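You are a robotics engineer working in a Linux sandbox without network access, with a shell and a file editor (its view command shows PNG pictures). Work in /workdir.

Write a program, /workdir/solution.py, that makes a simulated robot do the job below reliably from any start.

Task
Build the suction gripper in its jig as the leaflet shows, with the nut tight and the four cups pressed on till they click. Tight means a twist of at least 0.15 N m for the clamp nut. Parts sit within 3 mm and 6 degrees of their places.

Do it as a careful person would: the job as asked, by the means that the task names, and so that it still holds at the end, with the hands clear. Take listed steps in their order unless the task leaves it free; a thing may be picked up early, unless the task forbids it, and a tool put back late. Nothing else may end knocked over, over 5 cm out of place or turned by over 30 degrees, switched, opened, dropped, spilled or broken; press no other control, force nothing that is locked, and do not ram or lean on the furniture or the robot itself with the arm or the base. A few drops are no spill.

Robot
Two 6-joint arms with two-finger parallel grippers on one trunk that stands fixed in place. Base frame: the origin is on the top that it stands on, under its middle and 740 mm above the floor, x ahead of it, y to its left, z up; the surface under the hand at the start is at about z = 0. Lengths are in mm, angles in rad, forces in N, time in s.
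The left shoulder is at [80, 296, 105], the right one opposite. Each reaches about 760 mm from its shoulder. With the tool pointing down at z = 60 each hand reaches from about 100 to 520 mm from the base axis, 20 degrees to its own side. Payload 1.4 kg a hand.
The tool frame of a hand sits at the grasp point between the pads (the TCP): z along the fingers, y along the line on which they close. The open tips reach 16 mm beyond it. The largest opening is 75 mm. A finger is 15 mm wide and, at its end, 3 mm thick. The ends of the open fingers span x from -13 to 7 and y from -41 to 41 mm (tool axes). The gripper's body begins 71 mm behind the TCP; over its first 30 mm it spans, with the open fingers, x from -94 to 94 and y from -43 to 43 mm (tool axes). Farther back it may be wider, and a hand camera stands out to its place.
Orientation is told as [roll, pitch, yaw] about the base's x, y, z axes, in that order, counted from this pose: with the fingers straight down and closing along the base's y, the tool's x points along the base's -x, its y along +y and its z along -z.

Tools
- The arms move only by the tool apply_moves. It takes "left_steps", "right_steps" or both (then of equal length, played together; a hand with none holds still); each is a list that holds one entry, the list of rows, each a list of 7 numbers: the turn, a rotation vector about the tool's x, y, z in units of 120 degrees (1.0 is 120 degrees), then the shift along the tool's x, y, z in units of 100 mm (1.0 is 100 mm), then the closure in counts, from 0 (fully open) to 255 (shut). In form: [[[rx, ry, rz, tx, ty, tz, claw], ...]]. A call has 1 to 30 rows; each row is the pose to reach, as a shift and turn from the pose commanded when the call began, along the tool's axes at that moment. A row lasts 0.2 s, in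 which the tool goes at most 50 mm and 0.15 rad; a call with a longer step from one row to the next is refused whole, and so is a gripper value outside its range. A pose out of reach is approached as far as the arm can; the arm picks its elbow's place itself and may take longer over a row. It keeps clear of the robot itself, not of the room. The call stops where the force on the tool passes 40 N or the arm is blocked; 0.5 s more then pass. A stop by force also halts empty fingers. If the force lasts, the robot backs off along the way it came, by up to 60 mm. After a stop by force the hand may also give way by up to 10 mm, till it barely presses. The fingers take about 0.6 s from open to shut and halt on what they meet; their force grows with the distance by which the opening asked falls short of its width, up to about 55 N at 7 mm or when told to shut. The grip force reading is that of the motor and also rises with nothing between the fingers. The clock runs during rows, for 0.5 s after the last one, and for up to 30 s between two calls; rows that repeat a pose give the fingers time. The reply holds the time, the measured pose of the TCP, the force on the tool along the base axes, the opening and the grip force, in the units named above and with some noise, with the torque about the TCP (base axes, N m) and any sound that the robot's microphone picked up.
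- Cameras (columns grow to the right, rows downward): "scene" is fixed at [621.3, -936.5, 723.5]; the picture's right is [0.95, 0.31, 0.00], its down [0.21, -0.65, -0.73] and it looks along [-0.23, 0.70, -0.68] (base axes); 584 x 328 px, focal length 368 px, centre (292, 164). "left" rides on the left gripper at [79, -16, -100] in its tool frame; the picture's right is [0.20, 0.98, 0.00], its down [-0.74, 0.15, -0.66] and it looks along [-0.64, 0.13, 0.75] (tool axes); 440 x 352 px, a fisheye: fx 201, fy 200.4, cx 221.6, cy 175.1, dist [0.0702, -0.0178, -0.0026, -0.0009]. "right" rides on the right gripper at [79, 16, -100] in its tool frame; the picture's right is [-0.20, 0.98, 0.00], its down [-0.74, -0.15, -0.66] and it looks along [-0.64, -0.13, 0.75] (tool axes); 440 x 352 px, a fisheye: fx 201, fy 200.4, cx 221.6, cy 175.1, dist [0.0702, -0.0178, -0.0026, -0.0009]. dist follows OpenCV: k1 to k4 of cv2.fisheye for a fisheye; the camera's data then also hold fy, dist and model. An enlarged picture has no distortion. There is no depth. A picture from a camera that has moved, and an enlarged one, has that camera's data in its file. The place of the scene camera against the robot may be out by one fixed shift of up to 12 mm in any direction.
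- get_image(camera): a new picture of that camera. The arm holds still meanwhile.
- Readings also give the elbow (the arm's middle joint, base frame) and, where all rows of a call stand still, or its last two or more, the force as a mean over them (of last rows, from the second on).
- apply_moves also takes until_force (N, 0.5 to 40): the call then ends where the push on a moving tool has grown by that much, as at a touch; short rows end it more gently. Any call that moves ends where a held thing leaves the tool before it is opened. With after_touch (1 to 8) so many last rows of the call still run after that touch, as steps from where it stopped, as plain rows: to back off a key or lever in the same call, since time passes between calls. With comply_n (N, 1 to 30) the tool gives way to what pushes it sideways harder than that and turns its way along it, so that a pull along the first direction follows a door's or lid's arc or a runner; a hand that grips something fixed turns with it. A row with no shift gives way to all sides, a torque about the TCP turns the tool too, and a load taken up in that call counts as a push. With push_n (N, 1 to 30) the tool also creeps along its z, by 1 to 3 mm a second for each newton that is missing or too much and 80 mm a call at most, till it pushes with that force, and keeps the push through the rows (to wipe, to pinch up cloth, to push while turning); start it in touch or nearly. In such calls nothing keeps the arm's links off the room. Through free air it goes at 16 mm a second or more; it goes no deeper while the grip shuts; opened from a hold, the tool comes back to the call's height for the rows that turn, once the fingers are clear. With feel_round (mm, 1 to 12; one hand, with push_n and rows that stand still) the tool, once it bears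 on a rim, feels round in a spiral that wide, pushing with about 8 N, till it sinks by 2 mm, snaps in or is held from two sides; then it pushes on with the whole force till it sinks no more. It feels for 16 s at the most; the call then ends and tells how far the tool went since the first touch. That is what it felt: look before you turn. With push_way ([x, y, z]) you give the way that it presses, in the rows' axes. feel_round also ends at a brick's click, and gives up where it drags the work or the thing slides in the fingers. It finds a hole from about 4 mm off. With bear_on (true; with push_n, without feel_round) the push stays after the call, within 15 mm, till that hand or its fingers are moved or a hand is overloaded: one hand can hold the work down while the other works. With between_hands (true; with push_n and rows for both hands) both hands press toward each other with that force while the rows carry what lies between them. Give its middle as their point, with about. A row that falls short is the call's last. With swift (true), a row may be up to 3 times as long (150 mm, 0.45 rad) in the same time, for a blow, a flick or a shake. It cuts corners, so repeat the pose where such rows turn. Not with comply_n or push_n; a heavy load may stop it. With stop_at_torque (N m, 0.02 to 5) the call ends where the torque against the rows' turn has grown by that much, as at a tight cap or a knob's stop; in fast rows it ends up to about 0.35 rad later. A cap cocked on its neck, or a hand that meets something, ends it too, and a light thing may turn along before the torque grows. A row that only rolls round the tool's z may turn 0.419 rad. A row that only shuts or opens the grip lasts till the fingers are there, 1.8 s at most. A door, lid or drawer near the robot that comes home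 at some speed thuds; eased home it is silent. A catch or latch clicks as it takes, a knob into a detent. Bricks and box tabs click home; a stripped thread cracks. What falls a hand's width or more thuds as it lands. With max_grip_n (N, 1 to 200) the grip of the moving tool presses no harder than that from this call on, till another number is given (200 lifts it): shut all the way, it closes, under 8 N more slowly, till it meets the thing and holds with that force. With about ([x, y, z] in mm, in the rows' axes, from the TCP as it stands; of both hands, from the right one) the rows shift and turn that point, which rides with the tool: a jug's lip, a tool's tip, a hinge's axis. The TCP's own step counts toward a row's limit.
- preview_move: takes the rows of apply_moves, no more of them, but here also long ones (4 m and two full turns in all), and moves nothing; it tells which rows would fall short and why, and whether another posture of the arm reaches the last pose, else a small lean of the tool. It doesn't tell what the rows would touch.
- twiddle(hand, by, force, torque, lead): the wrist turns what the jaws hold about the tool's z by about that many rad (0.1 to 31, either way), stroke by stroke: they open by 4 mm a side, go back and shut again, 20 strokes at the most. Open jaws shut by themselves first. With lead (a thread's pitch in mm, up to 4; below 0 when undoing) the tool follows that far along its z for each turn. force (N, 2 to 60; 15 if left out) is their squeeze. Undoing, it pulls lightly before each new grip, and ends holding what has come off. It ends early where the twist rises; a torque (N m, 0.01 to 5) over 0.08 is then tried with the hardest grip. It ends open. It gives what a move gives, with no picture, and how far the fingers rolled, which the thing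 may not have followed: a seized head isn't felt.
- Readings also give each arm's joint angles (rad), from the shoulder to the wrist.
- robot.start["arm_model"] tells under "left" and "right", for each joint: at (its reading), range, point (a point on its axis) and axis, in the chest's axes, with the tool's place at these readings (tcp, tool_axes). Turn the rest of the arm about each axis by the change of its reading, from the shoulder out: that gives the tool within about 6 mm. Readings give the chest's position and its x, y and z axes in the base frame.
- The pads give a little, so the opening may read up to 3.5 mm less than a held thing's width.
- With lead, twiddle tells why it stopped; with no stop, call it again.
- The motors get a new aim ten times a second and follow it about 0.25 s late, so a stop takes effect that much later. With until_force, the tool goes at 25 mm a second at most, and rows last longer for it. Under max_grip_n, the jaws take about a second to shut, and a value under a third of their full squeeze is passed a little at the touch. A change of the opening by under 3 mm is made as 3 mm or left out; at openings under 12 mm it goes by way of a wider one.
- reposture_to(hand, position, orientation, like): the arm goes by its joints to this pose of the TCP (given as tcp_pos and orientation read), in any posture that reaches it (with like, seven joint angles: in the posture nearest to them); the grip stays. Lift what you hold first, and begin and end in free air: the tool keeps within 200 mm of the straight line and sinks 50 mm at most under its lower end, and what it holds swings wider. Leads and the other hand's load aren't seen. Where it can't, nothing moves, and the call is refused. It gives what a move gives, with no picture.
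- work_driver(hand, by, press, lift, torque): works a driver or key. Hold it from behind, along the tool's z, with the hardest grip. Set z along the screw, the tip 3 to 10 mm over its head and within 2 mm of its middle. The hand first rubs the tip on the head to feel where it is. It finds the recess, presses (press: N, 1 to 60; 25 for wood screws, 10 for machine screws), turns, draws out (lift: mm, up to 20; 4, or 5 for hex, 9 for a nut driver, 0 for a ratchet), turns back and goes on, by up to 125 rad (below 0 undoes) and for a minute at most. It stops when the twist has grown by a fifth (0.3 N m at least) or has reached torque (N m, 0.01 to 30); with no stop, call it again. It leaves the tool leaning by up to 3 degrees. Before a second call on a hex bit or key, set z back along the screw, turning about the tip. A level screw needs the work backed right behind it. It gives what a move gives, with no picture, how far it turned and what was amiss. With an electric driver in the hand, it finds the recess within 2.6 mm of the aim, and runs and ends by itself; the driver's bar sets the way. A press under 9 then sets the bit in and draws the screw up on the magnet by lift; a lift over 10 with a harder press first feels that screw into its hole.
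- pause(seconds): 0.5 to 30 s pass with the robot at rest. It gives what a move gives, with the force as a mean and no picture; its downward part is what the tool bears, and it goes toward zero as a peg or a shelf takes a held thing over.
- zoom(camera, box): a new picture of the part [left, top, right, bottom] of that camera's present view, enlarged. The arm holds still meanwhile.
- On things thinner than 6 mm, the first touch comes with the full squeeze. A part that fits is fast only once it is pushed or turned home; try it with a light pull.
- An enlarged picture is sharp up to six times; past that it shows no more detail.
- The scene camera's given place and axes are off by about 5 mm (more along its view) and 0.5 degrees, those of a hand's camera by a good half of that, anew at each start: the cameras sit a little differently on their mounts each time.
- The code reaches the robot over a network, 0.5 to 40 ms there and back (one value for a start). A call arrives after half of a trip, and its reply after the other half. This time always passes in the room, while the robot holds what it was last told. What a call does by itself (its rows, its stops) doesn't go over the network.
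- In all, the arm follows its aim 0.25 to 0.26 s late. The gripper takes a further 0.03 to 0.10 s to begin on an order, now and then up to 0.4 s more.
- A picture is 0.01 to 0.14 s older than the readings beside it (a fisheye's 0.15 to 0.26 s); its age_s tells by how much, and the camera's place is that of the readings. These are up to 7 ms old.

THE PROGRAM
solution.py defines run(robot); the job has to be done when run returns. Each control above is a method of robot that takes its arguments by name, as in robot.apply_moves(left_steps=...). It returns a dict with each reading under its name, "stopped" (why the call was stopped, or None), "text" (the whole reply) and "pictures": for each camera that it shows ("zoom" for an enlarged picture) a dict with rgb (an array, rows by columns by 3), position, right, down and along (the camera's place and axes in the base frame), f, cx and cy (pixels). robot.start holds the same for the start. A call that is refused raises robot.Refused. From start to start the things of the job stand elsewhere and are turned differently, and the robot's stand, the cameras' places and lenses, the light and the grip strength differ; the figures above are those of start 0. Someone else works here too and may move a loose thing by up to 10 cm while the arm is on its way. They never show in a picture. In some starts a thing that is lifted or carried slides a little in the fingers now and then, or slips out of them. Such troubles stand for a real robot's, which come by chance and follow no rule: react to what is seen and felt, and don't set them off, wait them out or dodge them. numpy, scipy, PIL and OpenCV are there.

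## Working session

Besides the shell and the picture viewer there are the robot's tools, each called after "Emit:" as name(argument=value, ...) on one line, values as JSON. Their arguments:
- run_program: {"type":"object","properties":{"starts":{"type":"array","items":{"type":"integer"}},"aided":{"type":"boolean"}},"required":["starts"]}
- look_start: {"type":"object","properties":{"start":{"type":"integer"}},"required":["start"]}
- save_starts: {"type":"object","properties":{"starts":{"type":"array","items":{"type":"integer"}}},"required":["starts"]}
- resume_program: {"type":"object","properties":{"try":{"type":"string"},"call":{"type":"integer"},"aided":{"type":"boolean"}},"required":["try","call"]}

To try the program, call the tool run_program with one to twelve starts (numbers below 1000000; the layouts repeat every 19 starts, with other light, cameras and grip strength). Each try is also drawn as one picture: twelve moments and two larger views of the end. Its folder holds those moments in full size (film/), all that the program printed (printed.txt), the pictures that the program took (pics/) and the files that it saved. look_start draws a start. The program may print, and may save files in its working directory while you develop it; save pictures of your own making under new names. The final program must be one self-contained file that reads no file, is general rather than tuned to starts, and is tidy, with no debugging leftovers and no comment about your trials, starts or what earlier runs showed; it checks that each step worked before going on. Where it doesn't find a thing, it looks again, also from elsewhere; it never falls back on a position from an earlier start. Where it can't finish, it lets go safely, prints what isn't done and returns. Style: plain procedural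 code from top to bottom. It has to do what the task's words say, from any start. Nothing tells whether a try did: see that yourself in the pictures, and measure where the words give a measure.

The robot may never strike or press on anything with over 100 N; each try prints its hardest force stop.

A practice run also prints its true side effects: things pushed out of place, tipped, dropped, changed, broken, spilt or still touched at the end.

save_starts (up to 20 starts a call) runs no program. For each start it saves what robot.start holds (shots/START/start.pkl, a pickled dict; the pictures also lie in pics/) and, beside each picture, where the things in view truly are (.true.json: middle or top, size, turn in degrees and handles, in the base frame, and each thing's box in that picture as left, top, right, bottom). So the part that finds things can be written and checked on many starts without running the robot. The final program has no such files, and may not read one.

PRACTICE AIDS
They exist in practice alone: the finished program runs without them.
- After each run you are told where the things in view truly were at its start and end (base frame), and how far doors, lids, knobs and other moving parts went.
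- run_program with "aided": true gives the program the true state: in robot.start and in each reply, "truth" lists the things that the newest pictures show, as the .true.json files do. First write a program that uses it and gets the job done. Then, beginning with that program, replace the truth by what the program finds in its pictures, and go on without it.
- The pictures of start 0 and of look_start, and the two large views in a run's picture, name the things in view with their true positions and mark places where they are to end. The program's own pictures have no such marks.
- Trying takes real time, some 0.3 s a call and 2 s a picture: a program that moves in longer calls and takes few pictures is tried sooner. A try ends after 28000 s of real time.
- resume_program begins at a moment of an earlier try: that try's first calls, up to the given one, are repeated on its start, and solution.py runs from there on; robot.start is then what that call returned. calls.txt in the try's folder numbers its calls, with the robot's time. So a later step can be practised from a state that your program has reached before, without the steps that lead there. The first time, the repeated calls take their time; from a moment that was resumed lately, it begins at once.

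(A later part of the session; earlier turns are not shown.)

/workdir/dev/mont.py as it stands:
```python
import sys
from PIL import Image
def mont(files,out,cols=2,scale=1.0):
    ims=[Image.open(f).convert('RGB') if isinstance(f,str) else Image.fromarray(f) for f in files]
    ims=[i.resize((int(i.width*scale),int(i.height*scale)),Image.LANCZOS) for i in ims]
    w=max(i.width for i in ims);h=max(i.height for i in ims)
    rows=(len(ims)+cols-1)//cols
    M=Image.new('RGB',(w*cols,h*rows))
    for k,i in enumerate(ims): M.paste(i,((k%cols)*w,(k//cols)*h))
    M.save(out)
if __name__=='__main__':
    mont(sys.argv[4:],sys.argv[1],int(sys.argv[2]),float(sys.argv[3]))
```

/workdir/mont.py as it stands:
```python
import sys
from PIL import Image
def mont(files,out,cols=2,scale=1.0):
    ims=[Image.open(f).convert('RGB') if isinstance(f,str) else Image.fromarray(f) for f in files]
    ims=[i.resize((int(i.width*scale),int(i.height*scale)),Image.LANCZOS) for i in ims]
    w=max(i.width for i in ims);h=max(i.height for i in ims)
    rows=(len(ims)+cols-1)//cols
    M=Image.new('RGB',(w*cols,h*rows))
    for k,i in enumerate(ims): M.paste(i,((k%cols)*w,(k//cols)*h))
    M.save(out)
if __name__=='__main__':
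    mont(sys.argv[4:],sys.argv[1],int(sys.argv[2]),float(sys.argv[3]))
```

```bash
cd /workdir && cat src/70_handle.py; cat dev/debug.py; cat dev/lib.py; cat dev/sum.sh dev/f.sh dev/ed.py
```

```text
# ------------------------------------------------------------ handling parts

ASIDE = [(0, 0)] + [(r * np.cos(2.4 * k), r * np.sin(2.4 * k)) for k, r in enumerate(np.linspace(1.1, 2, 5))]
THREAD = 7.5  # how far the nut has to be screwed down


def middle_of(thing):
    return moved(thing["pose"], KINDS[thing["kind"]]["middle"])


def rest_of(T):
    """How a thing at T rests on the table, wherever that is."""
    return shift(-T[0, 3], -T[1, 3]) @ T


def relocate(hand, picture, thing, reach):
    """Fits a loose part near where it was last seen; returns whether it is there."""
    kind, hiding = thing["kind"], bodies(hand, but=[thing])
    standing, share, T = refit(picture, kind, on_table(thing["pose"]), hiding, reach)
    log("   relocate", kind, round(float(standing), 2), round(float(share), 2), T[:3, 3] - thing["pose"][:3, 3], round(wrap(yaw_of(T) - yaw_of(thing["pose"])), 3), round(picture["f"]))  # dev
    if reach > 20 or share < 0.6: show(kind, picture, [(KINDS[kind]["shape"], T)], hiding)  # dev
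    there = share > 0.55 or (kind == "spring" and standing > 0.3 and scale_at(picture, T[:3, 3]) < 2)
    if there:
        thing["pose"] = T
    return there


def review(hand, target):
    """Checks the part under the hand and those round it, which may have been moved. Returns whether it was found."""
    picture = peek(hand, middle_of(target), 140)
    for thing in sorted(things(state="loose"), key=lambda thing: norm(middle_of(thing) - middle_of(target))):
        kind, old = thing["kind"], thing["pose"]
        marks = pixels(picture, corners_of(kind, old))
        shown = sampled(open_view(picture, bodies(hand, but=[thing])), marks).mean() > 0.6
        if thing is target or (shown and norm(middle_of(thing) - middle_of(target)) < 130):
            if not relocate(hand, picture, thing, 18):
                found = spot(hand, picture, kind, old[:2, 3], 125, 1, [thing])
                log("   lost", kind, [T[:2, 3] - old[:2, 3] for T in found])  # dev
                if found:
                    thing["pose"] = found[0]
                elif thing is target:
                    return False
    return True


def measure(hand, thing):
    """Takes a close-up of a loose part; returns whether it shows.

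    Its size in the picture tells how far off it is, and so how high over the table the arm truly is.
    """
    arm, kind = S[hand], thing["kind"]
    picture = peek(hand, corners_of(kind, thing["pose"]), 16)
    if not relocate(hand, picture, thing, 21):
        return False
    rough = "rough" in KINDS[kind]
    T, share, _, _ = fit_pose([picture], KINDS[kind]["shape"], on_table(thing["pose"]) if rough else thing["pose"],
                              [4, 4, 0.7 if rough else 4, 0.004, 0.004, 0.05], bodies(hand, but=[thing]), [], shift(middle_of(thing)),
                              finish=narrowing(picture, kind, thing["pose"], 1.6 if rough else 1.3))
    log("   measure", kind, round(float(share), 2), T[:3, 3] - thing["pose"][:3, 3], "z", round(T[2, 3], 2))  # dev
    show("measure " + kind, picture, [(KINDS[kind]["shape"], T)], bodies(hand, but=[thing]))  # dev
    if share > 0.6:
        seen = inv(picture["pose"]) @ T
        if not rough:
            arm["levels"].append([*arm["q"], *seen[:3, 3]])
            learn_errors(hand)
        T = tool_at(hand) @ arm["lens"] @ seen
        thing["pose"] = shift(0, 0, np.clip(T[2, 3], -3, 3)) @ on_table(T)
    return True


def holding(hand):
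    arm = S[hand]
    about = arm["load"] and GRIPS[arm["load"]["kind"]]
    return bool(about) and -5 - about.get("give", 0) < arm["gap"] + 1.5 - about["width"] < 5


def set_gap(hand, gap, squeeze=200):
    """Opens or shuts the fingers; a soft squeeze takes its time."""
    for _ in range(6):
        before = S[hand]["gap"]
        send(hand, [S[hand]["q"]] * (2 if squeeze == 200 else 5), gap, max_grip_n=squeeze)
        if squeeze == 200 or abs(S[hand]["gap"] - before) < 0.5:
            break


def rise(hand, height):
    return glide(hand, above(hand, tool_at(hand), height, S[hand]["gap"]))


def approach(hand, thing, grasp, gap):
    """Holds the hand over a loose part and measures that. Returns whether the tool can go to grasp, in the part's axes."""
    known = thing["pose"]
    if not go_to(hand, angles_for(hand, above(hand, known @ grasp, 108 - (known @ grasp)[2, 3], gap)), gap):
        return False
    if not (review(hand, thing) and measure(hand, thing)):
        forget(thing)
        return False
    thing["pose"] = nearest_twin(thing["kind"], thing["pose"], known)
    T = thing["pose"] @ grasp
    if norm(T[:2, 3] - (known @ grasp)[:2, 3]) > 25 or effort(hand, on_table(thing["pose"]) @ grasp, gap, surroundings(hand, [thing])) == np.inf:
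        return False
    glide(hand, above(hand, T, 108 - T[2, 3], gap))
    return True


def grab(hand, thing, grasp):
    """Comes down on a part, shuts the fingers and lifts it. Returns whether it is held."""
    arm, kind, T = S[hand], thing["kind"], thing["pose"] @ grasp
    glide(hand, above(hand, T, 10, wide_gap(kind)))
    settle(hand, T, 0, 1.2, PAD[None], rounds=4)
    seen = inv(tool_at(hand)) @ thing["pose"]  # dev
    set_gap(hand, 0, GRIPS[kind].get("squeeze", 200))
    arm["load"], thing["state"] = thing, "held"
    arm["grip"] = arm["taken"] = squared(kind, inv(tool_at(hand)) @ thing["pose"])
    log("   closed", arm["gap"], milli(seen @ grasp), milli(arm["grip"] @ grasp))  # dev
    if holding(hand):
        rise(hand, 40)
    if not holding(hand):
        log("   NOT HELD", arm["gap"])  # dev
        arm["load"], thing["state"] = None, "loose"
        set_gap(hand, wide_gap(kind))
        rise(hand, 60)
    return holding(hand)


def rake(thing):
    """Draws an arm that lies too far off nearer, with the shut fingertips in the hole at one end. Returns whether there was a way."""
    hand = min(HANDS, key=lambda hand: norm(thing["pose"][:2, 3] - S[hand]["base"][:2]))
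    holes, hulls = GRIPS[thing["kind"]]["keys"], surroundings(hand, [thing])
    choices = np.array(list(itertools.product(range(2), np.radians(np.arange(0, 360, 5)), np.radians([20, 35, 48, 54, 59, 64]), np.arange(-1.6, 1.7, 0.4))))
    hole, heading, tilt, roll = choices.T
    tools = np.array([shift(x, y, 13) for x, y, _ in holes])[hole.astype(int)] @ turn(2, heading) @ turn(1, -tilt) @ DOWN @ turn(2, roll) @ shift(-TIP)
    cost = effort(hand, on_table(thing["pose"]) @ tools, 0, hulls) + np.abs(roll) + tilt
    if cost.min() == np.inf or not approach(hand, thing, tools[cost.argmin()], 0):
        return cost.min() < np.inf
    T = thing["pose"] @ tools[cost.argmin()]
    inward = unit((S[hand]["base"] - T[:3, 3]) * [1, 1, 0])
    pulls = [moved(turn(2, angle), 110 * inward) for angle in (0, 0.3, -0.3, 0.6, -0.6)]
    pull = max(pulls, key=lambda pull: clearance(np.array([shift(k * pull) @ thing["pose"] for k in (0.25, 0.5, 0.75, 1)]),
                                                 load_balls(thing["kind"], np.eye(4)), hulls, 15.0)[0].min())
    glide(hand, above(hand, T, 14, 0))
    settle(hand, shift(-inward) @ T, 5, 1.2, TIP[None], rounds=4)
    sink(hand, 5)
    path = angles_for(hand, np.array([shift(k * pull) @ T for k in np.linspace(0.03, 1, 25)]))
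    follow(hand, np.vstack([S[hand]["q"], path[in_range(path)]]), lead=bearing(hand, TIP, [0, 0, -2]))
    log("   raked", moved(tool_at(hand), TIP) - moved(T, TIP), S[hand]["force"])  # dev
    rise(hand, 90)
    thing["pose"] = shift(0.7 * pull) @ thing["pose"]
    review(hand, thing)
    return True


def squared(kind, grip):
    """A part's pose in the tool's axes after the pads have centred it and turned it square to themselves."""
    own = moved(inv(grip), PAD)
    closing = grip[1, :3] * [1, 1, 0]
    if len(GRIPS[kind]["headings"]) == 2:
        closing = np.round(closing)
    closing = unit(closing)
    pivot = moved(grip, own - closing * (own @ closing))
    R = motion([0, 0, 0, *np.cross(grip[:3, :3] @ closing, [0, 1, 0])])
    return shift(pivot * [1, 0, 1]) @ R @ shift(-pivot) @ grip


def let_go(hand, state, pose):
    """Opens the fingers and lifts them clear of the part, which is now at pose."""
    arm, thing = S[hand], S[hand]["load"]
    set_gap(hand, narrow_gap(thing["kind"]))
    arm["load"] = None
    thing.update(state=state, pose=pose)
    rise(hand, max(corners_of(thing["kind"], pose)[:, 2].max() + 32 - tool_at(hand)[2, 3], 25))
    reset_aim(hand)


def put(hand, place):
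    """Sets the held part down on the table."""
    arm, kind = S[hand], S[hand]["load"]["kind"]
    tools = twins(kind, place) @ inv(arm["grip"])
    cost = effort(hand, shift(0, 0, 3) @ tools, wide_gap(kind), surroundings(hand))
    T = tools[cost.argmin()]
    if cost.min() == np.inf or not go_to(hand, angles_for(hand, above(hand, T, 60, arm["gap"]))):
        return False
    glide(hand, above(hand, T, 4, arm["gap"]))
    glide(hand, shift(0, 0, -2) @ T, step=3)
    log("   put", milli(inv(T @ arm["grip"]) @ tool_at(hand) @ arm["grip"]))  # dev
    let_go(hand, "loose", on_table(tool_at(hand) @ arm["grip"]))
    return True


def built_shape():
    jig = S["jig"]["pose"]
    return KINDS["jig"]["shape"] + [part for thing in things(state="built") if thing["kind"] != "spring"
                                    for part in placed(KINDS[thing["kind"]]["shape"], inv(jig) @ thing["pose"])]


def check_grip(hand, picture):
    """Measures how the held part sits in the fingers. Returns whether it was seen well.

    Unless the picture clearly says otherwise, it still sits nearly as it was taken.
    """
    arm, kind, tool = S[hand], S[hand]["load"]["kind"], tool_at(hand)
    hiding, known, pad, shape = bodies(hand, but=[arm["load"]]), tool @ arm["taken"], tool @ shift(PAD), KINDS[kind]["shape"]
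    slid, merit = known, 0.0
    slides = [shift(0, 0, -depth) for depth in (3, 6, 9, 12, 15, -4)] + [pad @ shift(x, 0, z) @ inv(pad) for x in (-4, 4) for z in (-4, 0, 4)]
    for start in [tool @ arm["grip"], *np.array(slides + [pad @ turn(1, angle) @ inv(pad) for angle in (-0.15, 0.15)]) @ known]:
        if merit < 0.65:
            fit = fit_pose([picture], shape, start, [4, 1, 4, 0.015, 0.04, 0.02], hiding, [], pad, finish=narrowing(picture, kind, known, 2.5))
            slid, merit = fit[:2] if fit[1] > 1.1 * merit else (slid, merit)
    T, share, _, _ = fit_pose([picture], shape, known, [0.25, 0.15, 0.25, 0.002, 0.003, 0.003], hiding, [], pad,
                              0.5 * vector(inv(pad) @ slid @ inv(known) @ pad), finish=narrowing(picture, kind, known, 1.3))
    log("   loose", round(float(merit), 2), milli(inv(pad) @ slid @ inv(known) @ pad))  # dev
    if merit > max(share + 0.1, 0.5):
        T, share, arm["taken"] = slid, merit, inv(tool) @ nearest_twin(kind, slid, known)
    log("   in hand", round(float(share), 2), milli(inv(pad) @ T @ inv(known) @ pad), round(picture["f"]))  # dev
    if share > 0.5:
        arm["grip"] = inv(tool) @ nearest_twin(kind, T, known)
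    return share > 0.5


def seat_in(hand, picture, seat):
    """Measures the jig, with what is built in it, in a picture. Returns the seat as this arm now sees it."""
    jig, px = S["jig"]["pose"], scale_at(picture, seat[:3, 3])
    hiding = bodies(hand, but=[S["jig"], *[thing for thing in things(state="built") if thing["kind"] != "spring"]])
    seen, share, count, doubt = fit_pose([picture], built_shape(), jig, [2, 2, 0.7, 0.003, 0.003, 0.006], hiding,
                                         [max(3 * px, 5), max(1.5 * px, 4)], shift(seat[:3, 3]), finish=[max(px, 3), 2.5])
    log("   jig", round(float(share), 2), count, milli(inv(shift(seat[:3, 3])) @ seen @ inv(jig) @ shift(seat[:3, 3])), np.sqrt(np.diag(doubt))[:3])  # dev
    S["seen"] = seen  # dev
    return seen @ inv(jig) @ seat if share > 0.4 and count > 15 else seat


def aim_at(hand, seat):
    """Measures the held part and the jig in one picture. Returns the seat as this arm now sees it."""
    arm, kind = S[hand], S[hand]["load"]["kind"]
    picture = peek(hand, np.vstack([corners_of(kind, tool_at(hand) @ arm["grip"]), moved(seat, GRIPS[kind]["keys"])]), 14)
    check_grip(hand, picture)
    seen = seat_in(hand, picture, seat)
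    show("aim " + kind, picture, [(built_shape(), S["seen"]), (KINDS[kind]["shape"], tool_at(hand) @ arm["grip"])], [(fingers(arm["gap"]), tool_at(hand))])  # dev
    return seen


def inspect(hand, thing):
    """Looks at a part that has been let go in its seat. Returns how far it stands over that; None if it doesn't show there."""
    kind, seat = thing["kind"], thing["pose"]
    for margin in (25, 50, 80):
        picture = peek(hand, corners_of(kind, seat), margin)
        seen, hiding, best = seat_in(hand, picture, seat), bodies(hand, but=[thing]), (None, 0.0)
        for height in [0, -2, *np.arange(3, GRIPS[kind]["entry"] + 1, 3)]:
            if best[1] < 0.7:
                fit = fit_pose([picture], KINDS[kind]["shape"], shift(0, 0, height) @ seen, [1, 1, 2, 0.01, 0.01, 0.02], hiding, [],
                               finish=narrowing(picture, kind, seen, 2.5))
                best = fit[:2] if fit[1] > best[1] + 0.15 else best
        if best[1] > 0: log("   inspect", kind, round(float(best[1]), 2), milli(inv(seen) @ best[0]))  # dev
        show("inspect " + kind, picture, [(KINDS[kind]["shape"], best[0] if best[1] else seen)], hiding)  # dev
        if best[1] > 0.5 and ((inv(seen) @ best[0])[2, 3] < 3 or margin == 80):
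            return (inv(seen) @ best[0])[2, 3]
        rise(hand, 15)
    return None


def over(hand, seat):
    """Where the held part is, in the axes of its seat."""
    return inv(seat) @ tool_at(hand) @ S[hand]["grip"]


def line_up(hand, seat, aside):
    """Holds the part just over its seat, so that sinking brings it to the mouth. Returns the seat as the arm sees it."""
    arm, about = S[hand], GRIPS[S[hand]["load"]["kind"]]
    glide(hand, shift(0, 0, about["entry"] + 12) @ seat @ inv(arm["grip"]), step=8)
    for look in range(4):
        seen = aim_at(hand, seat)
        meeting, keys = shift(*aside, about["entry"] - 0.5) @ seen @ inv(arm["grip"]), moved(arm["grip"], about["keys"])
        log("   miss", round(miss_of(hand, meeting, keys), 2))  # dev
        if look == 3 or (look and miss_of(hand, meeting, keys) < 0.5 + 0.2 * look):
            break
        settle(hand, meeting, 5, 0.5, keys)
    log("   hover", milli(over(hand, seen)), arm["force"])  # dev
    return seen


def work_down(hand, seen, height):
    """Lets the part down to a height over its seat, shaking it where it catches. Returns whether it got there."""
    sides = [1.3, 2.0, 2.6]
    while sides and over(hand, seen)[2, 3] > height and holding(hand):
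        before = over(hand, seen)[2, 3]
        wiggle(hand, S[hand]["grip"][:3, 3], 2.5, sides[0], 150)
        log("   wiggled", milli(over(hand, seen)), S[hand]["force"])  # dev
        if over(hand, seen)[2, 3] > before - 1:
            sides.pop(0)
    return over(hand, seen)[2, 3] <= height


def insert(hand, seat):
    """Lowers the held part into its seat. Returns the seat as the arm sees it, if the part is home."""
    arm, kind = S[hand], S[hand]["load"]["kind"]
    entry = GRIPS[kind]["entry"]
    cost = seating_effort(arm["load"], shift(0, 0, 3) @ twins(kind, seat) @ inv(arm["grip"]))
    seat = twins(kind, seat)[cost.argmin()]
    if cost.min() == np.inf or not go_to(hand, angles_for(hand, above(hand, shift(0, 0, entry) @ seat @ inv(arm["grip"]), 30, arm["gap"]))):
        return None
    for aside in ASIDE:
        if not holding(hand):
            break
        seen = line_up(hand, seat, aside)
        sink(hand, over(hand, seen)[2, 3] - entry + 6)
        log("   sunk", milli(over(hand, seen)), arm["force"])  # dev
        checkpoint("sunk " + kind)  # dev
        if kind == "nut":
            wiggle(hand, arm["grip"][:3, 3], 2.5, 1.3, 150)
            log("   wiggled", milli(over(hand, seen)), arm["force"])  # dev
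            if abs(over(hand, seen)[2, 3] - THREAD) < 2.5:
                return seen
        elif work_down(hand, seen, entry - 4):
            glide(hand, shift(0, 0, -3) @ seen @ inv(arm["grip"]), step=4)
            log("   down", milli(over(hand, seen)), arm["force"])  # dev
            if work_down(hand, seen, 3.5 if kind == "cup" else 2) and holding(hand):
                return seen
    return None


np.set_printoptions(precision=2, suppress=True, linewidth=250)
import time, pickle
T0 = time.time()
def log(*a):
    with open("log.txt", "a") as f:
        print("%4.0f %4.0f #%d" % (time.time() - T0, S.get("t", 0), S.get("calls", 0)), *a, file=f)
def show(name, p, drawn, others=()):
    im = (255 * (np.clip(p["rgb"], 0, 255) / 255.) ** 0.65).astype(np.uint8)
    for i, (sh, T) in enumerate(drawn):
        pts, n, ch = outline(p, sh, T, list(others) + [b for j, b in enumerate(drawn) if j != i], 400, True)
        if not len(pts): continue
        uv = pixels(p, moved(T, pts)); off, st = matches(p, uv, n, None, 2.5)
        for u, o, s in zip(uv, off, st):
            cv2.circle(im, tuple((u * 16).round().astype(int)), 13, (0, 255, 0) if abs(o) < 1.2 and s > 1.8 else (255, 0, 255), -1, cv2.LINE_AA, 4)
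    cv2.putText(im, "#%d %s" % (S.get("calls", 0), name), (4, 14), 0, .5, (255, 255, 0))
    cv2.imwrite("v%04d_%s.jpg" % (S.get("calls", 0), name.replace(" ", "_")), im[..., ::-1])
def data(*a):
    with open("data.pkl", "ab") as f: pickle.dump((S.get("calls", 0),) + a, f)
def milli(T): return vector(T) * [1, 1, 1, 1000, 1000, 1000]
def resume(robot, file):
    S.update(pickle.load(open(file, "rb"))); S["robot"] = Counted(robot)
def checkpoint(name):
    bare = lambda p: {k: v for k, v in p.items() if k not in ("rgb", "balanced", "planes", "tints")}
    keep = {k: (dict(v, fisheye=bare(v["fisheye"])) if k in HANDS else bare(v) if k == "scene" else v) for k, v in S.items() if k != "robot"}
    pickle.dump(keep, open("state_%04d.pkl" % S.get("calls", 0), "wb"))
    log("checkpoint", name)
class Counted:
    def __init__(self, robot): self.robot = robot; self.start = robot.start; self.Refused = robot.Refused
    def __getattr__(self, name):
        def call(**k):
            r = getattr(self.robot, name)(**k)
            S["calls"] = S.get("calls", 0) + 1
            if r.get("truth"): S["truth"] = r["truth"]
            if name in ("zoom", "get_image"):
                self.n = self.__dict__.get("n", 0) + 1
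                light = {k: ({a: (b if a != "sightings" else [{c: d for c, d in s.items() if c != "picture"} for s in b]) for a, b in v.items() if a != "fisheye"} if k in HANDS else v) for k, v in S.items() if k not in ("robot", "scene", "heard", "overview")}
                pickle.dump((self.n, light), open("meta_%04d.pkl" % S["calls"], "wb"))
            return r
        return call
class Stop(Exception): pass
import glob,pickle,json,sys,os,time
for _f in sorted(glob.glob('/workdir/src/*.py')): exec(compile(open(_f).read(),_f,'exec'))
def log(*a): print(*a)
def show(*a): pass
def data(*a): pass
def milli(T): return vector(T) * [1, 1, 1, 1000, 1000, 1000]
from PIL import Image
sys.path.insert(0,'/workdir/dev')
from mont import mont
np.set_printoptions(precision=2,suppress=True,linewidth=200)
for _h,_y in (('left',300),('right',-300)): S.setdefault(_h,{})['base']=np.array([60,_y,105.])
def loadpic(f):
    p=json.load(open(f[:-4]+'.json')); p['rgb']=np.array(Image.open(f).convert('RGB')); return prepared(p)
def gam(im): return (255*(im/255.)**0.65).astype(np.uint8)
def overlay(p,bodies,others=(),k=2):
    im=cv2.resize(gam(p['rgb']),None,fx=k,fy=k,interpolation=cv2.INTER_CUBIC)
    for i,(sh,T) in enumerate(bodies):
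        pts,n,ch=outline(p,sh,T,list(others)+[b for j,b in enumerate(bodies) if j!=i],2000,True)
        if not len(pts): continue
        uv=pixels(p,moved(T,pts)); off,st=matches(p,uv,n,None,2.5)
        for u,o,s in zip(uv,off,st):
            cv2.circle(im,tuple((((u+.5)*k-.5)*16).round().astype(int)),20,(0,255,0) if abs(o)<1.2 and s>1.8 else (255,0,255),-1,cv2.LINE_AA,4)
    return im
def readT(r,h):
    T=np.eye(4); T[:3,:3]=Rotation.from_euler('xyz',r[h+'_orientation']).as_matrix()
    return shift(r[h+'_tcp_pos'])@T@DOWN
def cost(views,reach=3):
    tot=0;n=0
    for p,sh,T,others in views:
        pts,nr,ch=outline(p,sh,T,others,2000)
        if not len(pts): continue
        off,st=matches(p,pixels(p,moved(T,pts)),nr,ch,reach)
        tot+=np.sum(np.where(st>1.5,1-np.exp(-(off/(reach/2.5))**2),1)); n+=len(pts)
    return tot/n
def descend(f,x,steps,rounds=6,shrink=.6):
    x=np.array(x,float); steps=np.array(steps,float)*np.ones(len(x)); best=f(x)
    for r in range(rounds):
        for i in range(len(x)):
            if not steps[i]: continue
            for s in (1,-1):
                moved_=False
                while True:
                    y=x.copy(); y[i]+=s*steps[i]; c=f(y)
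                    if c<best: best,x,moved_=c,y,True
                    else: break
                if moved_: break
        steps*=shrink
    return x,best
def rawpic(f):
    p=json.load(open(f[:-4]+'.json')); p['rgb']=np.array(Image.open(f).convert('RGB')); return p
class Replay:
    """gives back the pictures of a run from call n on"""
    def __init__(m,run,n): m.files=[f for f in sorted(glob.glob(f'/workdir/runs/{run}/pics/*.png')) if int(os.path.basename(f).split('_')[0])>=n]
    def get_image(m,camera): return dict(pictures={camera:rawpic(m.files.pop(0))})
    def zoom(m,**k): return dict(pictures=dict(zoom=rawpic(m.files.pop(0))))
def state(run,n=None):
    f=sorted(glob.glob(f'/workdir/runs/{run}/state_*.pkl'))[-1] if n is None else f'/workdir/runs/{run}/state_{n:04d}.pkl'
    S.clear(); S.update(pickle.load(open(f,'rb')))
def moment(run,call,hand=None):
    """S as it was when that call's picture was taken, and the picture"""
    n,light=pickle.load(open(f'/workdir/runs/{run}/meta_{call:04d}.pkl','rb')); S.clear(); S.update(light)
    f=[f for f in sorted(glob.glob(f'/workdir/runs/{run}/pics/*.png'),key=lambda f:int(os.path.basename(f).split('_')[0])) if not os.path.basename(f).startswith('000')][n-1]
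    p=prepared(rawpic(f)); hand=hand or S['working']
    if hand!='scene': p['pose']=tool_at(hand)@S[hand]['lens']
    return p
def records(run,kind=None):
    f=open(f'/workdir/runs/{run}/data.pkl','rb'); R=[]
    try:
        while True: R.append(pickle.load(f))
    except EOFError: return [r for r in R if kind in (None,r[1])]
from scipy.spatial import cKDTree
def pts_of(sh): E=np.vstack([s['edges'] for s in sh]); return E[:,:3]-E[:,12:]*[0,0,1]
def fit_dims(make,x0,sd,views,reaches=(6,5,4,3,3,2.5)):
    """views: [picture, T, hiding, spread]; refines T in place, returns params"""
    x=np.array(x0,float); sd=np.ones(len(x))*sd; x0=x.copy()
    for reach in reaches:
        sh=make(*x); E=pts_of(sh); tree=cKDTree(E)
        dE=[]
        for i in range(len(x)):
            y=x.copy(); y[i]+=1e-5; dE.append((pts_of(make(*y))-E)/1e-5)
        H=np.diag(1/sd**2); g=(x-x0)/sd**2; tot=[]
        for v in views:
            p,T,hid,spread=v
            T=v[1]=fit_pose([p],sh,T,spread,hid,(),finish=(reach,))[0]
            pts,n,_=outline(p,sh,T,hid,faint=True); uv=pixels(p,moved(T,pts)); off,st=matches(p,uv,n,None,reach); idx=tree.query(pts)[1]
            Jx=np.array([np.sum((pixels(p,moved(T,pts+0.01*d[idx]))-uv)*n,1)/0.01 for d in dE])
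            Jp=np.array([np.sum((pixels(p,moved(T@motion(e),pts))-uv)*n,1)/e.sum() for e in np.diag([.01]*3+[1e-4]*3)])
            w=np.clip((st-1)/3,0,1)/(1+(off/(0.35*reach))**2)**2
            A=np.linalg.inv((Jp*w)@Jp.T+np.diag(1/np.square(spread))); B=(Jx*w)@Jp.T
            H+=(Jx*w)@Jx.T-B@A@B.T; g+=(Jx*w)@-off-B@A@((Jp*w)@-off); tot.append(((abs(off)<1.2)&(st>1.8)).mean())
        x=x-np.linalg.solve(H,g)
    print('dims',x.round(2).tolist(),'+-',np.sqrt(np.diag(np.linalg.inv(H))).round(2).tolist(),'share',np.round(tot,2))
    return x
def loose_view(run,call):
    p=moment(run,call); hand=S['working']; axis=rays_through(p,np.array(p['size'])/2.)
    th=min(things(state='loose'),key=lambda t:-unit(middle_of(t)-p['pose'][:3,3])@axis); kind=th['kind']
    hiding=bodies(hand,but=[th])
    T=on_table(settle_on_table(p,kind,slide(p,open_view(p,hiding),kind,th['pose'],15)[1],hiding,3,1)[0]); px=scale_at(p,T[:3,3])
    T=fit_pose([p],KINDS[kind]['shape'],T,[4,4,4,.004,.004,.05],hiding,(1.5*px,),shift(moved(T,KINDS[kind]['middle'])),finish=np.geomspace(1.2*px,2.5,4))[0]
    return kind,[p,T,hiding,[3,3,3,.002,.002,.02]]
def held_view(run,call):
    p=moment(run,call); hand=S['working']; arm=S[hand]; tool=tool_at(hand); kind=arm['load']['kind']; hiding=bodies(hand,but=[arm['load']])
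    T=fit_pose([p],KINDS[kind]['shape'],tool@arm['grip'],[5,1,5,.015,.04,.02],hiding,(),tool@shift(PAD),finish=(12,8,5,3,2.5))[0]
    return kind,[p,T,hiding,[3,3,3,.02,.02,.02]]
def calls(run,pat): return [int(l.split('#')[1].split()[0]) for l in open(f'/workdir/runs/{run}/log.txt') if re.search(pat,l)]
def sheet(ims,cols=3,size=440):
    ims=[cv2.resize(i,(size,size),interpolation=cv2.INTER_AREA) for i in ims]; ims+=[ims[0]*0]*(-len(ims)%cols)
    cv2.imwrite('/tmp/m.png',np.vstack([np.hstack(ims[i:i+cols]) for i in range(0,len(ims),cols)])[...,::-1])
#!/bin/bash
# sum.sh run [n]: notable lines of every start of a run
for d in /workdir/runs/$1_*; do echo "== $(basename $d) $(tail -1 $d/log.txt | awk '{print $1"s real",$2"s"}') $(tail -1 $d/printed.txt | cut -c1-100)"
grep -h "INSPECT\|UNLOAD\|FORGET\|HEARD\|RESYNC\|no way\|NOT HELD\|anchor\|to \[\|LOST\|SLID" $d/log.txt | grep -v "heard: snap\|torque grew" | sed 's/  */ /g; s/^ //' | cut -d' ' -f3- | cut -c1-140 | uniq -f1 | head -${2:-8}; done
f () 
{ 
    awk -v a=$2 -v b=$3 '{n=substr($3,2)+0} n>=a&&n<=b' runs/${R}_start$1/log.txt | grep -v "checkpoint\|relocate\| loose \| jig \|stock" | sed 's/  */ /g; s/\[ /[/g; s/^ //' | cut -d' ' -f3- | cut -c1-${4:-150}
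}
g () 
{ 
    awk -v a=$2 -v b=$3 '{n=substr($3,2)+0} n>=a&&n<=b' runs/${R}_start$1/log.txt | grep "$4" | sed 's/  */ /g; s/\[ /[/g; s/^ //' | cut -d' ' -f3- | cut -c1-${5:-110}
}
def sub(f,a,b,n=1):
    f='/workdir/'+f; t=open(f).read(); assert t.count(a)>=1,(f,a); open(f,'w').write(t.replace(a,b) if n==0 else t.replace(a,b,n))
def cut(f,a,b,new):
    f='/workdir/'+f; t=open(f).read(); i=t.index(a); j=t.index(b,i) if b else len(t); open(f,'w').write(t[:i]+new+t[j:])
```

```bash
cd /workdir && bash dev/sum.sh 040 12 | cut -c1-150; ls runs | tail -15; df -h /workdir | tail -1
```

```text
== 040_start191 1793s real 1239s The gripper is built.
#171 plan stem [ 33.05 169.54] left cost 6.5 tilt 12 to [149.46 119.46]
#309 plan nut [ 646.38 -477. ] right cost 6.7 tilt 35 to [222.01 63.86]
#497 no way right [0.93 0.44 1.36 1.31 0.01 0.09] [1.72 0.62 1.02 1.45 0.02 0.65]
#497 no way right [0.93 0.44 1.36 1.31 0.01 0.09] [1.7 0.58 1.09 1.42 0.02 0.9 ]
== 040_start193 1879s real 1389s The gripper is built.
#558 plan spring [366.49 296.23] left cost 5.4 tilt 12 to [269.21 -6.63]
#598 plan cup [ 160.23 -308.76] right cost 5.5 tilt 12 to [ 319.73 -464.5 ]
== 040_start196 2015s real 1555s Not done: these parts are not in place: cup
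#660 NOT HELD 0.0
#665 FORGET cup [ 615.83 -280.98 1.71]
#700 plan cup [ 763.14 -390.2 ] right cost 8.1 tilt 58 to [287.27 117.39]
== 040_start197 2397s real 1896s The gripper is built.
#366 UNLOAD stem 8.6
#369 RESYNC None [ -2.84 -28.98 -49.77 87.5 -0.51 2.92]
#372 RESYNC None [ -2.58 -48.25 -49.74 81.63 -0.31 1.95]
#464 HEARD stopped in row 5 (right hand): the held thing left the tool; the commanded pose is now the measured one
#465 UNLOAD long arm 0.0
#466 FORGET long arm [376.59 15.56 190.19]
== 040_start198 74s real 18s 
== 040_start202 2034s real 1596s Not done: these parts are not in place: cup
#67 anchor [ 2.84 -22.31 0. 0. 0. -29.8 ] [ 358.51 -122.06 0. ]
#206 UNLOAD hub 13.0
#319 FORGET stem [436.97 -4.91 0. ]
#359 FORGET long arm [246.38 106.15 0. ]
#389 plan short arm [ 608.98 -126.14] left cost inf tilt 0 to [314.46 104.87]
#392 plan short arm [ 584.93 -109.11] left cost 11.3 tilt 48 to [ 245.42 -221.03]
#470 plan nut [ 696.87 -415.62] right cost 7.2 tilt 45 to [ 470.63 -372.17]
#609 plan spring [ 39.39 169.19] left cost 9.2 tilt 24 to [132.8 72.36]
#614 FORGET spring [ 39.39 169.19 0. ]
#621 HEARD right hand out of reach, approached as far as the arm can: row 6 (row 6: the arm would meet the robot's body; short by 7.0 mm and
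#621 RESYNC None [ 1.66 -3.39 -19.47 25.11 -3.44 0.44]
#623 HEARD right hand out of reach, approached as far as the arm can: row 7 (row 7: the arm would meet the robot's body; short by 6.0 mm and
== 040_start203 1592s real 983s Not done: these parts are not in place: spring, spring, spring, spring, cup, cup, cup, cup
#122 HEARD the left forearm leant on something, up to 5 N
#158 HEARD the left forearm leant on something, up to 8 N
#342 plan nut [ 544.9 -588.94] right cost 6.0 tilt 35 to [ 401.27 -450.04]
#495 INSPECT FAILED None
#495 FORGET spring [ 432.51 -281.01 48.5 ]
== 040_start205 582s real 416s Not done: these parts are not in place: stem, long arm, short arm, ejector, nut, spring, spring, spr
== 040_start206 175s real 99s 
== 040_start207 2168s real 1481s The gripper is built.
#234 NOT HELD 0.0
#641 UNLOAD cup 38.0
#676 plan cup [ 730.37 -504.88] right cost 6.3 tilt 52 to [367.41 24.96]
== 040_start208 1569s real 1035s Not done: these parts are not in place: spring, spring, spring, spring, cup, cup, cup, cup
#262 plan long arm [269.66 248.29] left cost 7.4 tilt 12 to [191.61 3.23]
#357 plan nut [ 603.73 -537.86] right cost 6.8 tilt 45 to [ 425.55 -431.12]
#515 INSPECT FAILED None
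#515 FORGET spring [ 393.34 -148.04 48.5 ]
037_start52
038_start0
039_start13
039_start4
040_start191
040_start193
040_start196
040_start197
040_start198
040_start202
040_start203
040_start205
040_start206
040_start207
040_start208
/dev/vda        252G   17G   65G  21% /
```

```bash
cd /workdir && source dev/f.sh; R=040; f 202 165 215 130; echo; f 202 300 325 130; echo; f 202 350 362 130; ls runs/040_start202 | grep -v "meta\|state\|jpg"
```

```text
#165 settle [0.3] [0.57 -3.71 -0.51 -12.44 6. 6.57]
#166 in hand 0.29 [0.15 0.03 0.13 -0.26 -0.44 0.56] 456
#166 miss 0.31
#166 hover [1.42 0.88 17.51 -4.41 -12.97 1.41] [1.8 -0.7 0.8]
#167 sunk [0.33 0.89 13.55 1.35 -2.59 0.05] [-4.7 -1.4 1.9]
#168 wiggled [0.26 1.26 13.36 1.43 -2.3 -0.03] [0. -0.9 5.2]
#169 wiggled [0.33 1.33 13.35 1.47 -2.26 -0. ] [-1.4 -0.7 5. ]
#170 wiggled [1.25 2.72 13.37 5.93 -3.54 0.24] [-1.4 -1.8 5.1]
#172 in hand 0.31 [0.06 0.02 0.06 -0.1 -0.23 0.3 ] 456
#172 miss 7.04
#173 settle [0.4] [0.91 -1.93 -4.85 -7.65 4.88 2.43]
#174 in hand 0.28 [0.08 0.02 0.1 -0.14 -0.37 0.31] 456
#174 miss 0.95
#177 settle [0.7, 1.2, 0.6] [0.79 -0.68 -3.89 -8.95 5.75 2.45]
#178 in hand 0.31 [0.07 0.01 0.09 -0.25 -0.42 0.44] 456
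#178 miss 0.39
#178 hover [0.2 -1.62 16.53 -6.48 -15.63 -2.92] [0.3 0.4 -1.3]
#179 sunk [-0.6 -1.39 13.75 -2.67 -8.39 -2.43] [-4.2 -1.5 1.3]
#180 wiggled [-0.76 -1.17 13.62 -2.73 -6.74 -2.36] [-1.3 -1.2 3.7]
#181 wiggled [-0.56 -0.87 13.53 -1.15 -6.83 -1.84] [-3.3 -3. 3.6]
#182 wiggled [-0.55 -1.15 13.55 -1.21 -6.76 -1.75] [-3.5 -2.2 2.6]
#184 in hand 0.3 [0. 0.03 0.03 0.22 0.06 -0.02] 456
#184 miss 9.75
#185 settle [0.3] [-1. -6.29 -0.56 -11.89 3.44 2.74]
#186 in hand 0.3 [0.17 0. 0.12 -0.19 -0.2 0.26] 455
#186 miss 0.82
#187 settle [0.3] [0.42 -3.62 0.05 -12.19 6.38 5.96]
#188 in hand 0.28 [0.09 0.01 0.09 -0.05 -0.13 0.07] 447
#188 miss 0.5
#188 hover [3.38 -0.38 18.27 -4.44 -18.68 4.78] [0.4 -0.5 -1.6]
#189 sunk [2.3 0.17 13.88 1.85 -6.36 6.4 ] [-5.3 -3.5 2. ]
#190 wiggled [2.06 0.33 13.68 1.88 -4.52 7.33] [0.9 -1. 4.5]
#191 wiggled [2.19 0.29 13.67 1.03 -4.5 7.03] [-1.7 -1.1 4.2]
#192 wiggled [2.33 0.47 13.66 1.85 -4.47 7.3 ] [-1.3 -1.7 3.5]
#194 in hand 0.31 [0.11 0.02 0.14 0.02 -0.56 0.18] 456
#194 miss 5.21
#199 settle [0.9, 0.8, 1.3, 1.0, 0.7] [0.81 -1.92 -5.12 -9.26 4.73 3.78]
#200 in hand 0.3 [0.13 -0. 0.13 -0.12 -0.62 0.27] 456
#200 miss 1.38
#201 settle [0.2] [-0.91 -2.98 -6.14 -7.8 1.63 0.94]
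#202 in hand 0.29 [0.13 0.01 0.12 -0.2 -0.4 0.42] 456
#202 miss 0.33
#202 hover [-0.42 0.9 16.21 -5.65 -12.65 -2.43] [0.7 -0.8 -2.3]
#203 sunk [-1.01 0.83 13.72 -1.31 -5.87 -1.73] [-4. -2.3 1.5]
#204 wiggled [-1.14 1.09 13.63 -0.23 -4.92 -1.27] [-0.9 -0.3 3.8]
#205 wiggled [-0.94 1.59 13.53 -0.15 -4.8 -1.28] [-1.4 -1.2 4.5]
#206 wiggled [-0.88 1.96 13.52 0.81 -4.66 -1.55] [-0.7 -1.5 4.8]
#206 UNLOAD hub 13.0
#211 put [-1.35 -0.04 2.2 -1.32 6.46 -4.77]
#214 plan hub [328.14 -281.23] right cost 0.2 tilt 12 to None

#300 measure stem 0.95 [-0.07 0.06 -0.2 ] z -0.74
#303 settle [1.0] [1.27 3.9 -5.2 5.9 4.66 2.38]
#304 closed 8.8 [-0.81 0.48 0.55 -5.99 -3.8 -1.74] [-1.57 -0.01 1.27 -0.93 -1.83 -4.41]
#308 in hand 0.72 [0.12 -0.16 -0.13 0.23 2.31 -0.04] 594
#308 miss 4.54
#309 settle [0.4] [2.1 1.86 -2.78 3.46 7.76 3.95]
#310 in hand 0.7 [0.14 -0.16 -0.15 0.89 2.95 -0.34] 594
#310 miss 0.57
#310 hover [-1.05 0.02 17.25 4.38 12.46 2.46] [-1. -1.9 -2.3]
#311 sunk [-0.16 -0.08 9.86 -5.64 -5.71 2.1 ] [-2.4 -2.8 -1.7]
#312 wiggled [-0.28 0.46 5.06 -10.3 -12.59 2.03] [-0.6 -0.9 1.9]
#313 down [-0.69 0.69 -1.25 0.48 2.48 1.93] [0.2 0.6 1.8]
#317 inspect stem 0.92 [-0.29 0.16 -0.67 -3.2 -2.03 0.86]
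#317 plan stem [436.97 -4.91] right cost 0.5 tilt 12 to None
#319 lost stem []
#319 FORGET stem [436.97 -4.91 0. ]
#321 search right [420.03 62.06 15. ] 71 64 ['stem']
#323 search right [537.71 -147.66 15. ] 94 30 ['stem']
#325 search right [402.75 58.56 15. ] 65 18 ['stem']

#350 in hand 0.66 [-0.28 -0.13 -0.3 -0.39 -0.36 0.73] 479
#350 miss 0.33
#350 hover [0.79 1.85 18.26 23.97 -6.98 -0.07] [1. -1.4 0.5]
#351 sunk [-0.05 -0.42 7.71 -10.55 7.21 0.37] [-0.9 -1.1 -0.6]
#352 down [0.21 0.85 -0.28 1.81 2.59 1.78] [0.6 0. 3. ]
#356 inspect stem 0.92 [0.24 0.65 -0.46 -1.57 1.99 2.06]
#356 plan long arm [246.38 106.15] right cost 4.1 tilt 12 to None
#359 close-up long arm 0.36 [188.2 131.47]
#359 lost long arm []
#359 FORGET long arm [246.38 106.15 0. ]
#361 search right [170.2 150.36 15. ] 134 84 ['long arm']
#361 add long arm [220.19 112.96 0. ] 149.5984066676764
#361 plan long arm [220.19 112.96] right cost 4.0 tilt 12 to None
calls.txt
data.pkl
film
film.png
log.txt
pics
printed.txt
solution.py
```

```bash
cd /workdir && source dev/f.sh; R=040; g 202 150 166 "." 150 | grep -v checkp; python3 dev/mont.py /tmp/m.png 3 0.9 runs/040_start202/v01[56]*hub*.jpg runs/040_start202/v0202*hub*.jpg runs/040_start202/v02[12]*hub*.jpg; ls runs/040_start202/v0[12]*hub*.jpg
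```

```text
#150 wiggled [0.16 1.2 13.62 0.85 -3.37 4.67] [-2.1 -1.5 4.2]
#152 loose 0.47 [-1.95 -0.54 3.39 5.12 -5.9 4.87]
#152 in hand 0.33 [0.16 0.04 0.14 -0.04 -0.24 -0.08] 456
#152 jig 1.0 37 [1.08 0.42 0.36 0.92 0.1 -1.91] [1.04 0.38 0.55]
#152 miss 9.43
#155 settle [0.8, 0.7, 0.5] [1.39 -2.05 -2.65 -9.83 6.15 1.31]
#156 loose 0.4 [-3.42 -0.58 4.95 -3.57 0.56 9. ]
#156 in hand 0.3 [0.1 0. 0.09 -0.31 -0.31 0.42] 447
#156 jig 1.0 59 [-0.03 1.27 0.3 0.73 -0.41 1.45] [0.57 0.2 0.41]
#156 miss 1.69
#157 settle [0.4] [0.96 -3.2 -2.3 -9.95 5.83 4.82]
#158 loose 0.41 [-2.19 -0.62 3.66 5.07 -6.17 2.93]
#158 in hand 0.3 [0.16 0.02 0.14 -0.26 -0.38 0.36] 455
#158 jig 0.98 54 [-0.13 1.26 0.13 0.05 -0.6 0.88] [0.58 0.23 0.42]
#158 miss 0.45
#158 hover [1.97 -1.32 16.85 -5.66 -13.77 5.04] [0.7 1.2 -0.3]
#159 sunk [1.41 -0.84 13.76 -1.14 -4.78 7.04] [-4.6 -3.3 1. ]
#160 wiggled [1.35 -0.63 13.68 1.16 -4.81 7.78] [-0.8 -1.1 5.2]
#161 wiggled [1.48 -0.49 13.58 1.22 -4.79 7.84] [-3.3 -2.4 3.5]
#162 wiggled [4.29 -1.34 13.64 -2.23 -12.29 10.34] [-1.7 -2.2 3.3]
#164 loose 0.39 [-0.04 -0.02 -0.41 -3.33 16.91 10.32]
#164 in hand 0.38 [0.15 -0. 0.13 -0.28 -0.5 0.23] 456
#164 jig 1.0 41 [0.5 1.67 0.52 0.49 -0.4 0.69] [0.69 0.35 0.4 ]
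#164 miss 8.02
#165 settle [0.3] [0.57 -3.71 -0.51 -12.44 6. 6.57]
#166 loose 0.45 [-2.21 -0.66 3.67 5.15 -5.79 2.54]
#166 in hand 0.29 [0.15 0.03 0.13 -0.26 -0.44 0.56] 456
#166 jig 1.0 52 [0. 1.54 0.34 0.56 -0.8 1.94] [0.67 0.43 0.42]
#166 miss 0.31
#166 hover [1.42 0.88 17.51 -4.41 -12.97 1.41] [1.8 -0.7 0.8]
runs/040_start202/v0133_hub.jpg
runs/040_start202/v0133_measure_hub.jpg
runs/040_start202/v0141_aim_hub.jpg
runs/040_start202/v0146_aim_hub.jpg
runs/040_start202/v0152_aim_hub.jpg
runs/040_start202/v0156_aim_hub.jpg
runs/040_start202/v0158_aim_hub.jpg
runs/040_start202/v0164_aim_hub.jpg
runs/040_start202/v0166_aim_hub.jpg
runs/040_start202/v0172_aim_hub.jpg
runs/040_start202/v0174_aim_hub.jpg
runs/040_start202/v0178_aim_hub.jpg
runs/040_start202/v0184_aim_hub.jpg
runs/040_start202/v0186_aim_hub.jpg
runs/040_start202/v0188_aim_hub.jpg
runs/040_start202/v0194_aim_hub.jpg
runs/040_start202/v0200_aim_hub.jpg
runs/040_start202/v0202_aim_hub.jpg
runs/040_start202/v0217_hub.jpg
runs/040_start202/v0217_measure_hub.jpg
runs/040_start202/v0227_aim_hub.jpg
runs/040_start202/v0233_aim_hub.jpg
runs/040_start202/v0236_aim_hub.jpg
runs/040_start202/v0240_aim_hub.jpg
runs/040_start202/v0246_inspect_hub.jpg
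```

View /tmp/m.png

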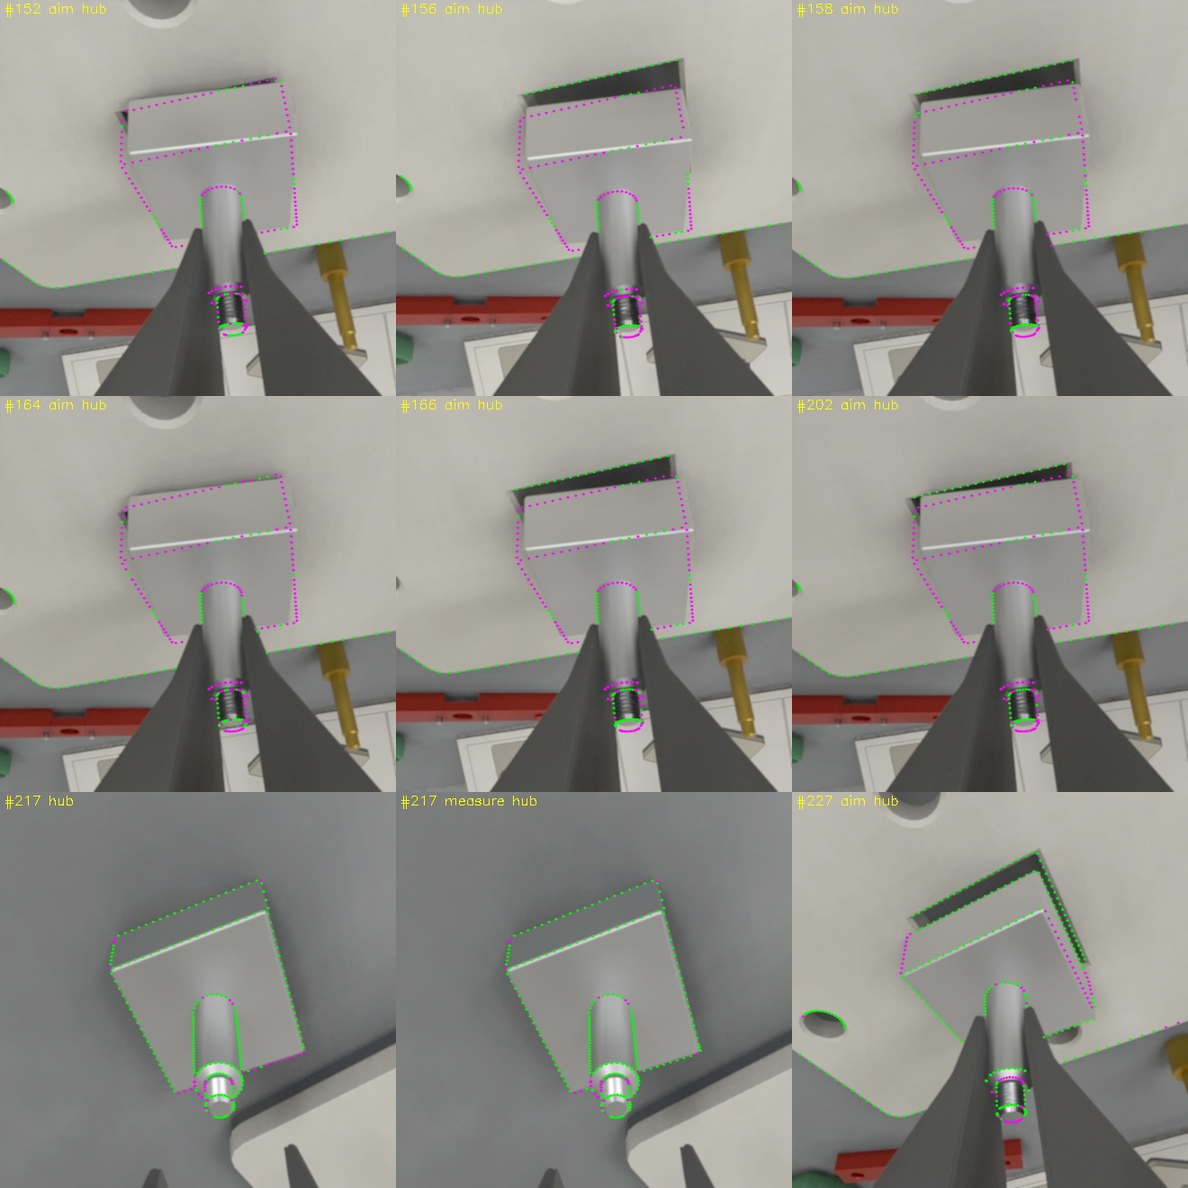

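```bash
cd /workdir && source dev/f.sh; R=040; g 202 128 147 "." 150 | grep -v checkp; python3 dev/mont.py /tmp/m.png 3 0.9 runs/040_start202/v0133*hub*.jpg runs/040_start202/v0141*hub*.jpg; grep -h "in hand" runs/040_*/log.txt | awk '{print $6}' | sort -n | awk '{a[int($1*10)]++} END{for(k=0;k<=10;k++) print k/10, a[k]}' | tr '\n' ';'
```

```text
#129 search right [311.95 198.81 15. ] 73 116 ['spring']
#129 stock right spring [(0.99, 0.41, 259, 181), (0.47, 0.35, 317, 268), (0.21, 0.35, 305, 334)]
#130 close-up spring 1.5 [257.75 179.76]
#130 add spring [257.75 179.76 0. ] -67.57638659009791
#130 plan hub [373.51 96.77] right cost 0.8 tilt 24 to None
#132 relocate hub 0.46 0.79 [-2.84 3.06 1.42] 0.007 176
#132 relocate stem 0.82 0.69 [-0.01 1.59 -0.21] -0.0 176
#132 relocate stem 0.02 0.05 [-17.01 16.28 0.03] 0.0 176
#132 stock right stem []
#132 lost stem []
#133 relocate hub 0.53 0.78 [0.38 -0.19 -0.04] -0.003 521
#133 measure hub 0.94 [0.13 0.34 -0.13] z 1.25
#136 settle [1.0] [1.07 1.11 0.38 2.04 7.07 1.45]
#137 closed 13.0 [0.83 -0.93 0.61 9.19 1.56 0.06] [1.09 0.01 0.81 1.35 2.55 3.03]
#141 loose 0.67 [-0.93 -0.1 0.28 -0.85 3.38 2.03]
#141 in hand 0.58 [-0.34 0. -0.23 -0.01 -0.33 0.79] 455
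#141 jig 1.0 62 [-0.3 1.88 0.49 1.11 -0.93 2.77] [0.56 0.2 0.43]
#141 miss 9.34
#145 settle [4.2, 0.8, 0.9, 0.3] [1.96 -1.28 -2.33 -10.53 7.09 4.65]
#146 loose 0.44 [-2.26 -0.65 3.73 3.78 -8.21 -0.54]
#146 in hand 0.28 [0.08 0.03 0.09 0.04 -0.04 0.05] 455
#146 jig 1.0 55 [0.03 1.46 0.26 0.55 -0.49 1.1 ] [0.58 0.24 0.42]
#146 miss 0.44
#146 hover [1.16 -0.01 17.5 -7.18 -15.59 4.28] [0.9 0.3 -0.9]
#147 sunk [0.35 0.61 13.89 -2.53 -4.65 5.26] [-5.6 -3.5 1.5]
0 ;0.1 33;0.2 13;0.3 14;0.4 3;0.5 15;0.6 39;0.7 112;0.8 126;0.9 65;1 ;
```

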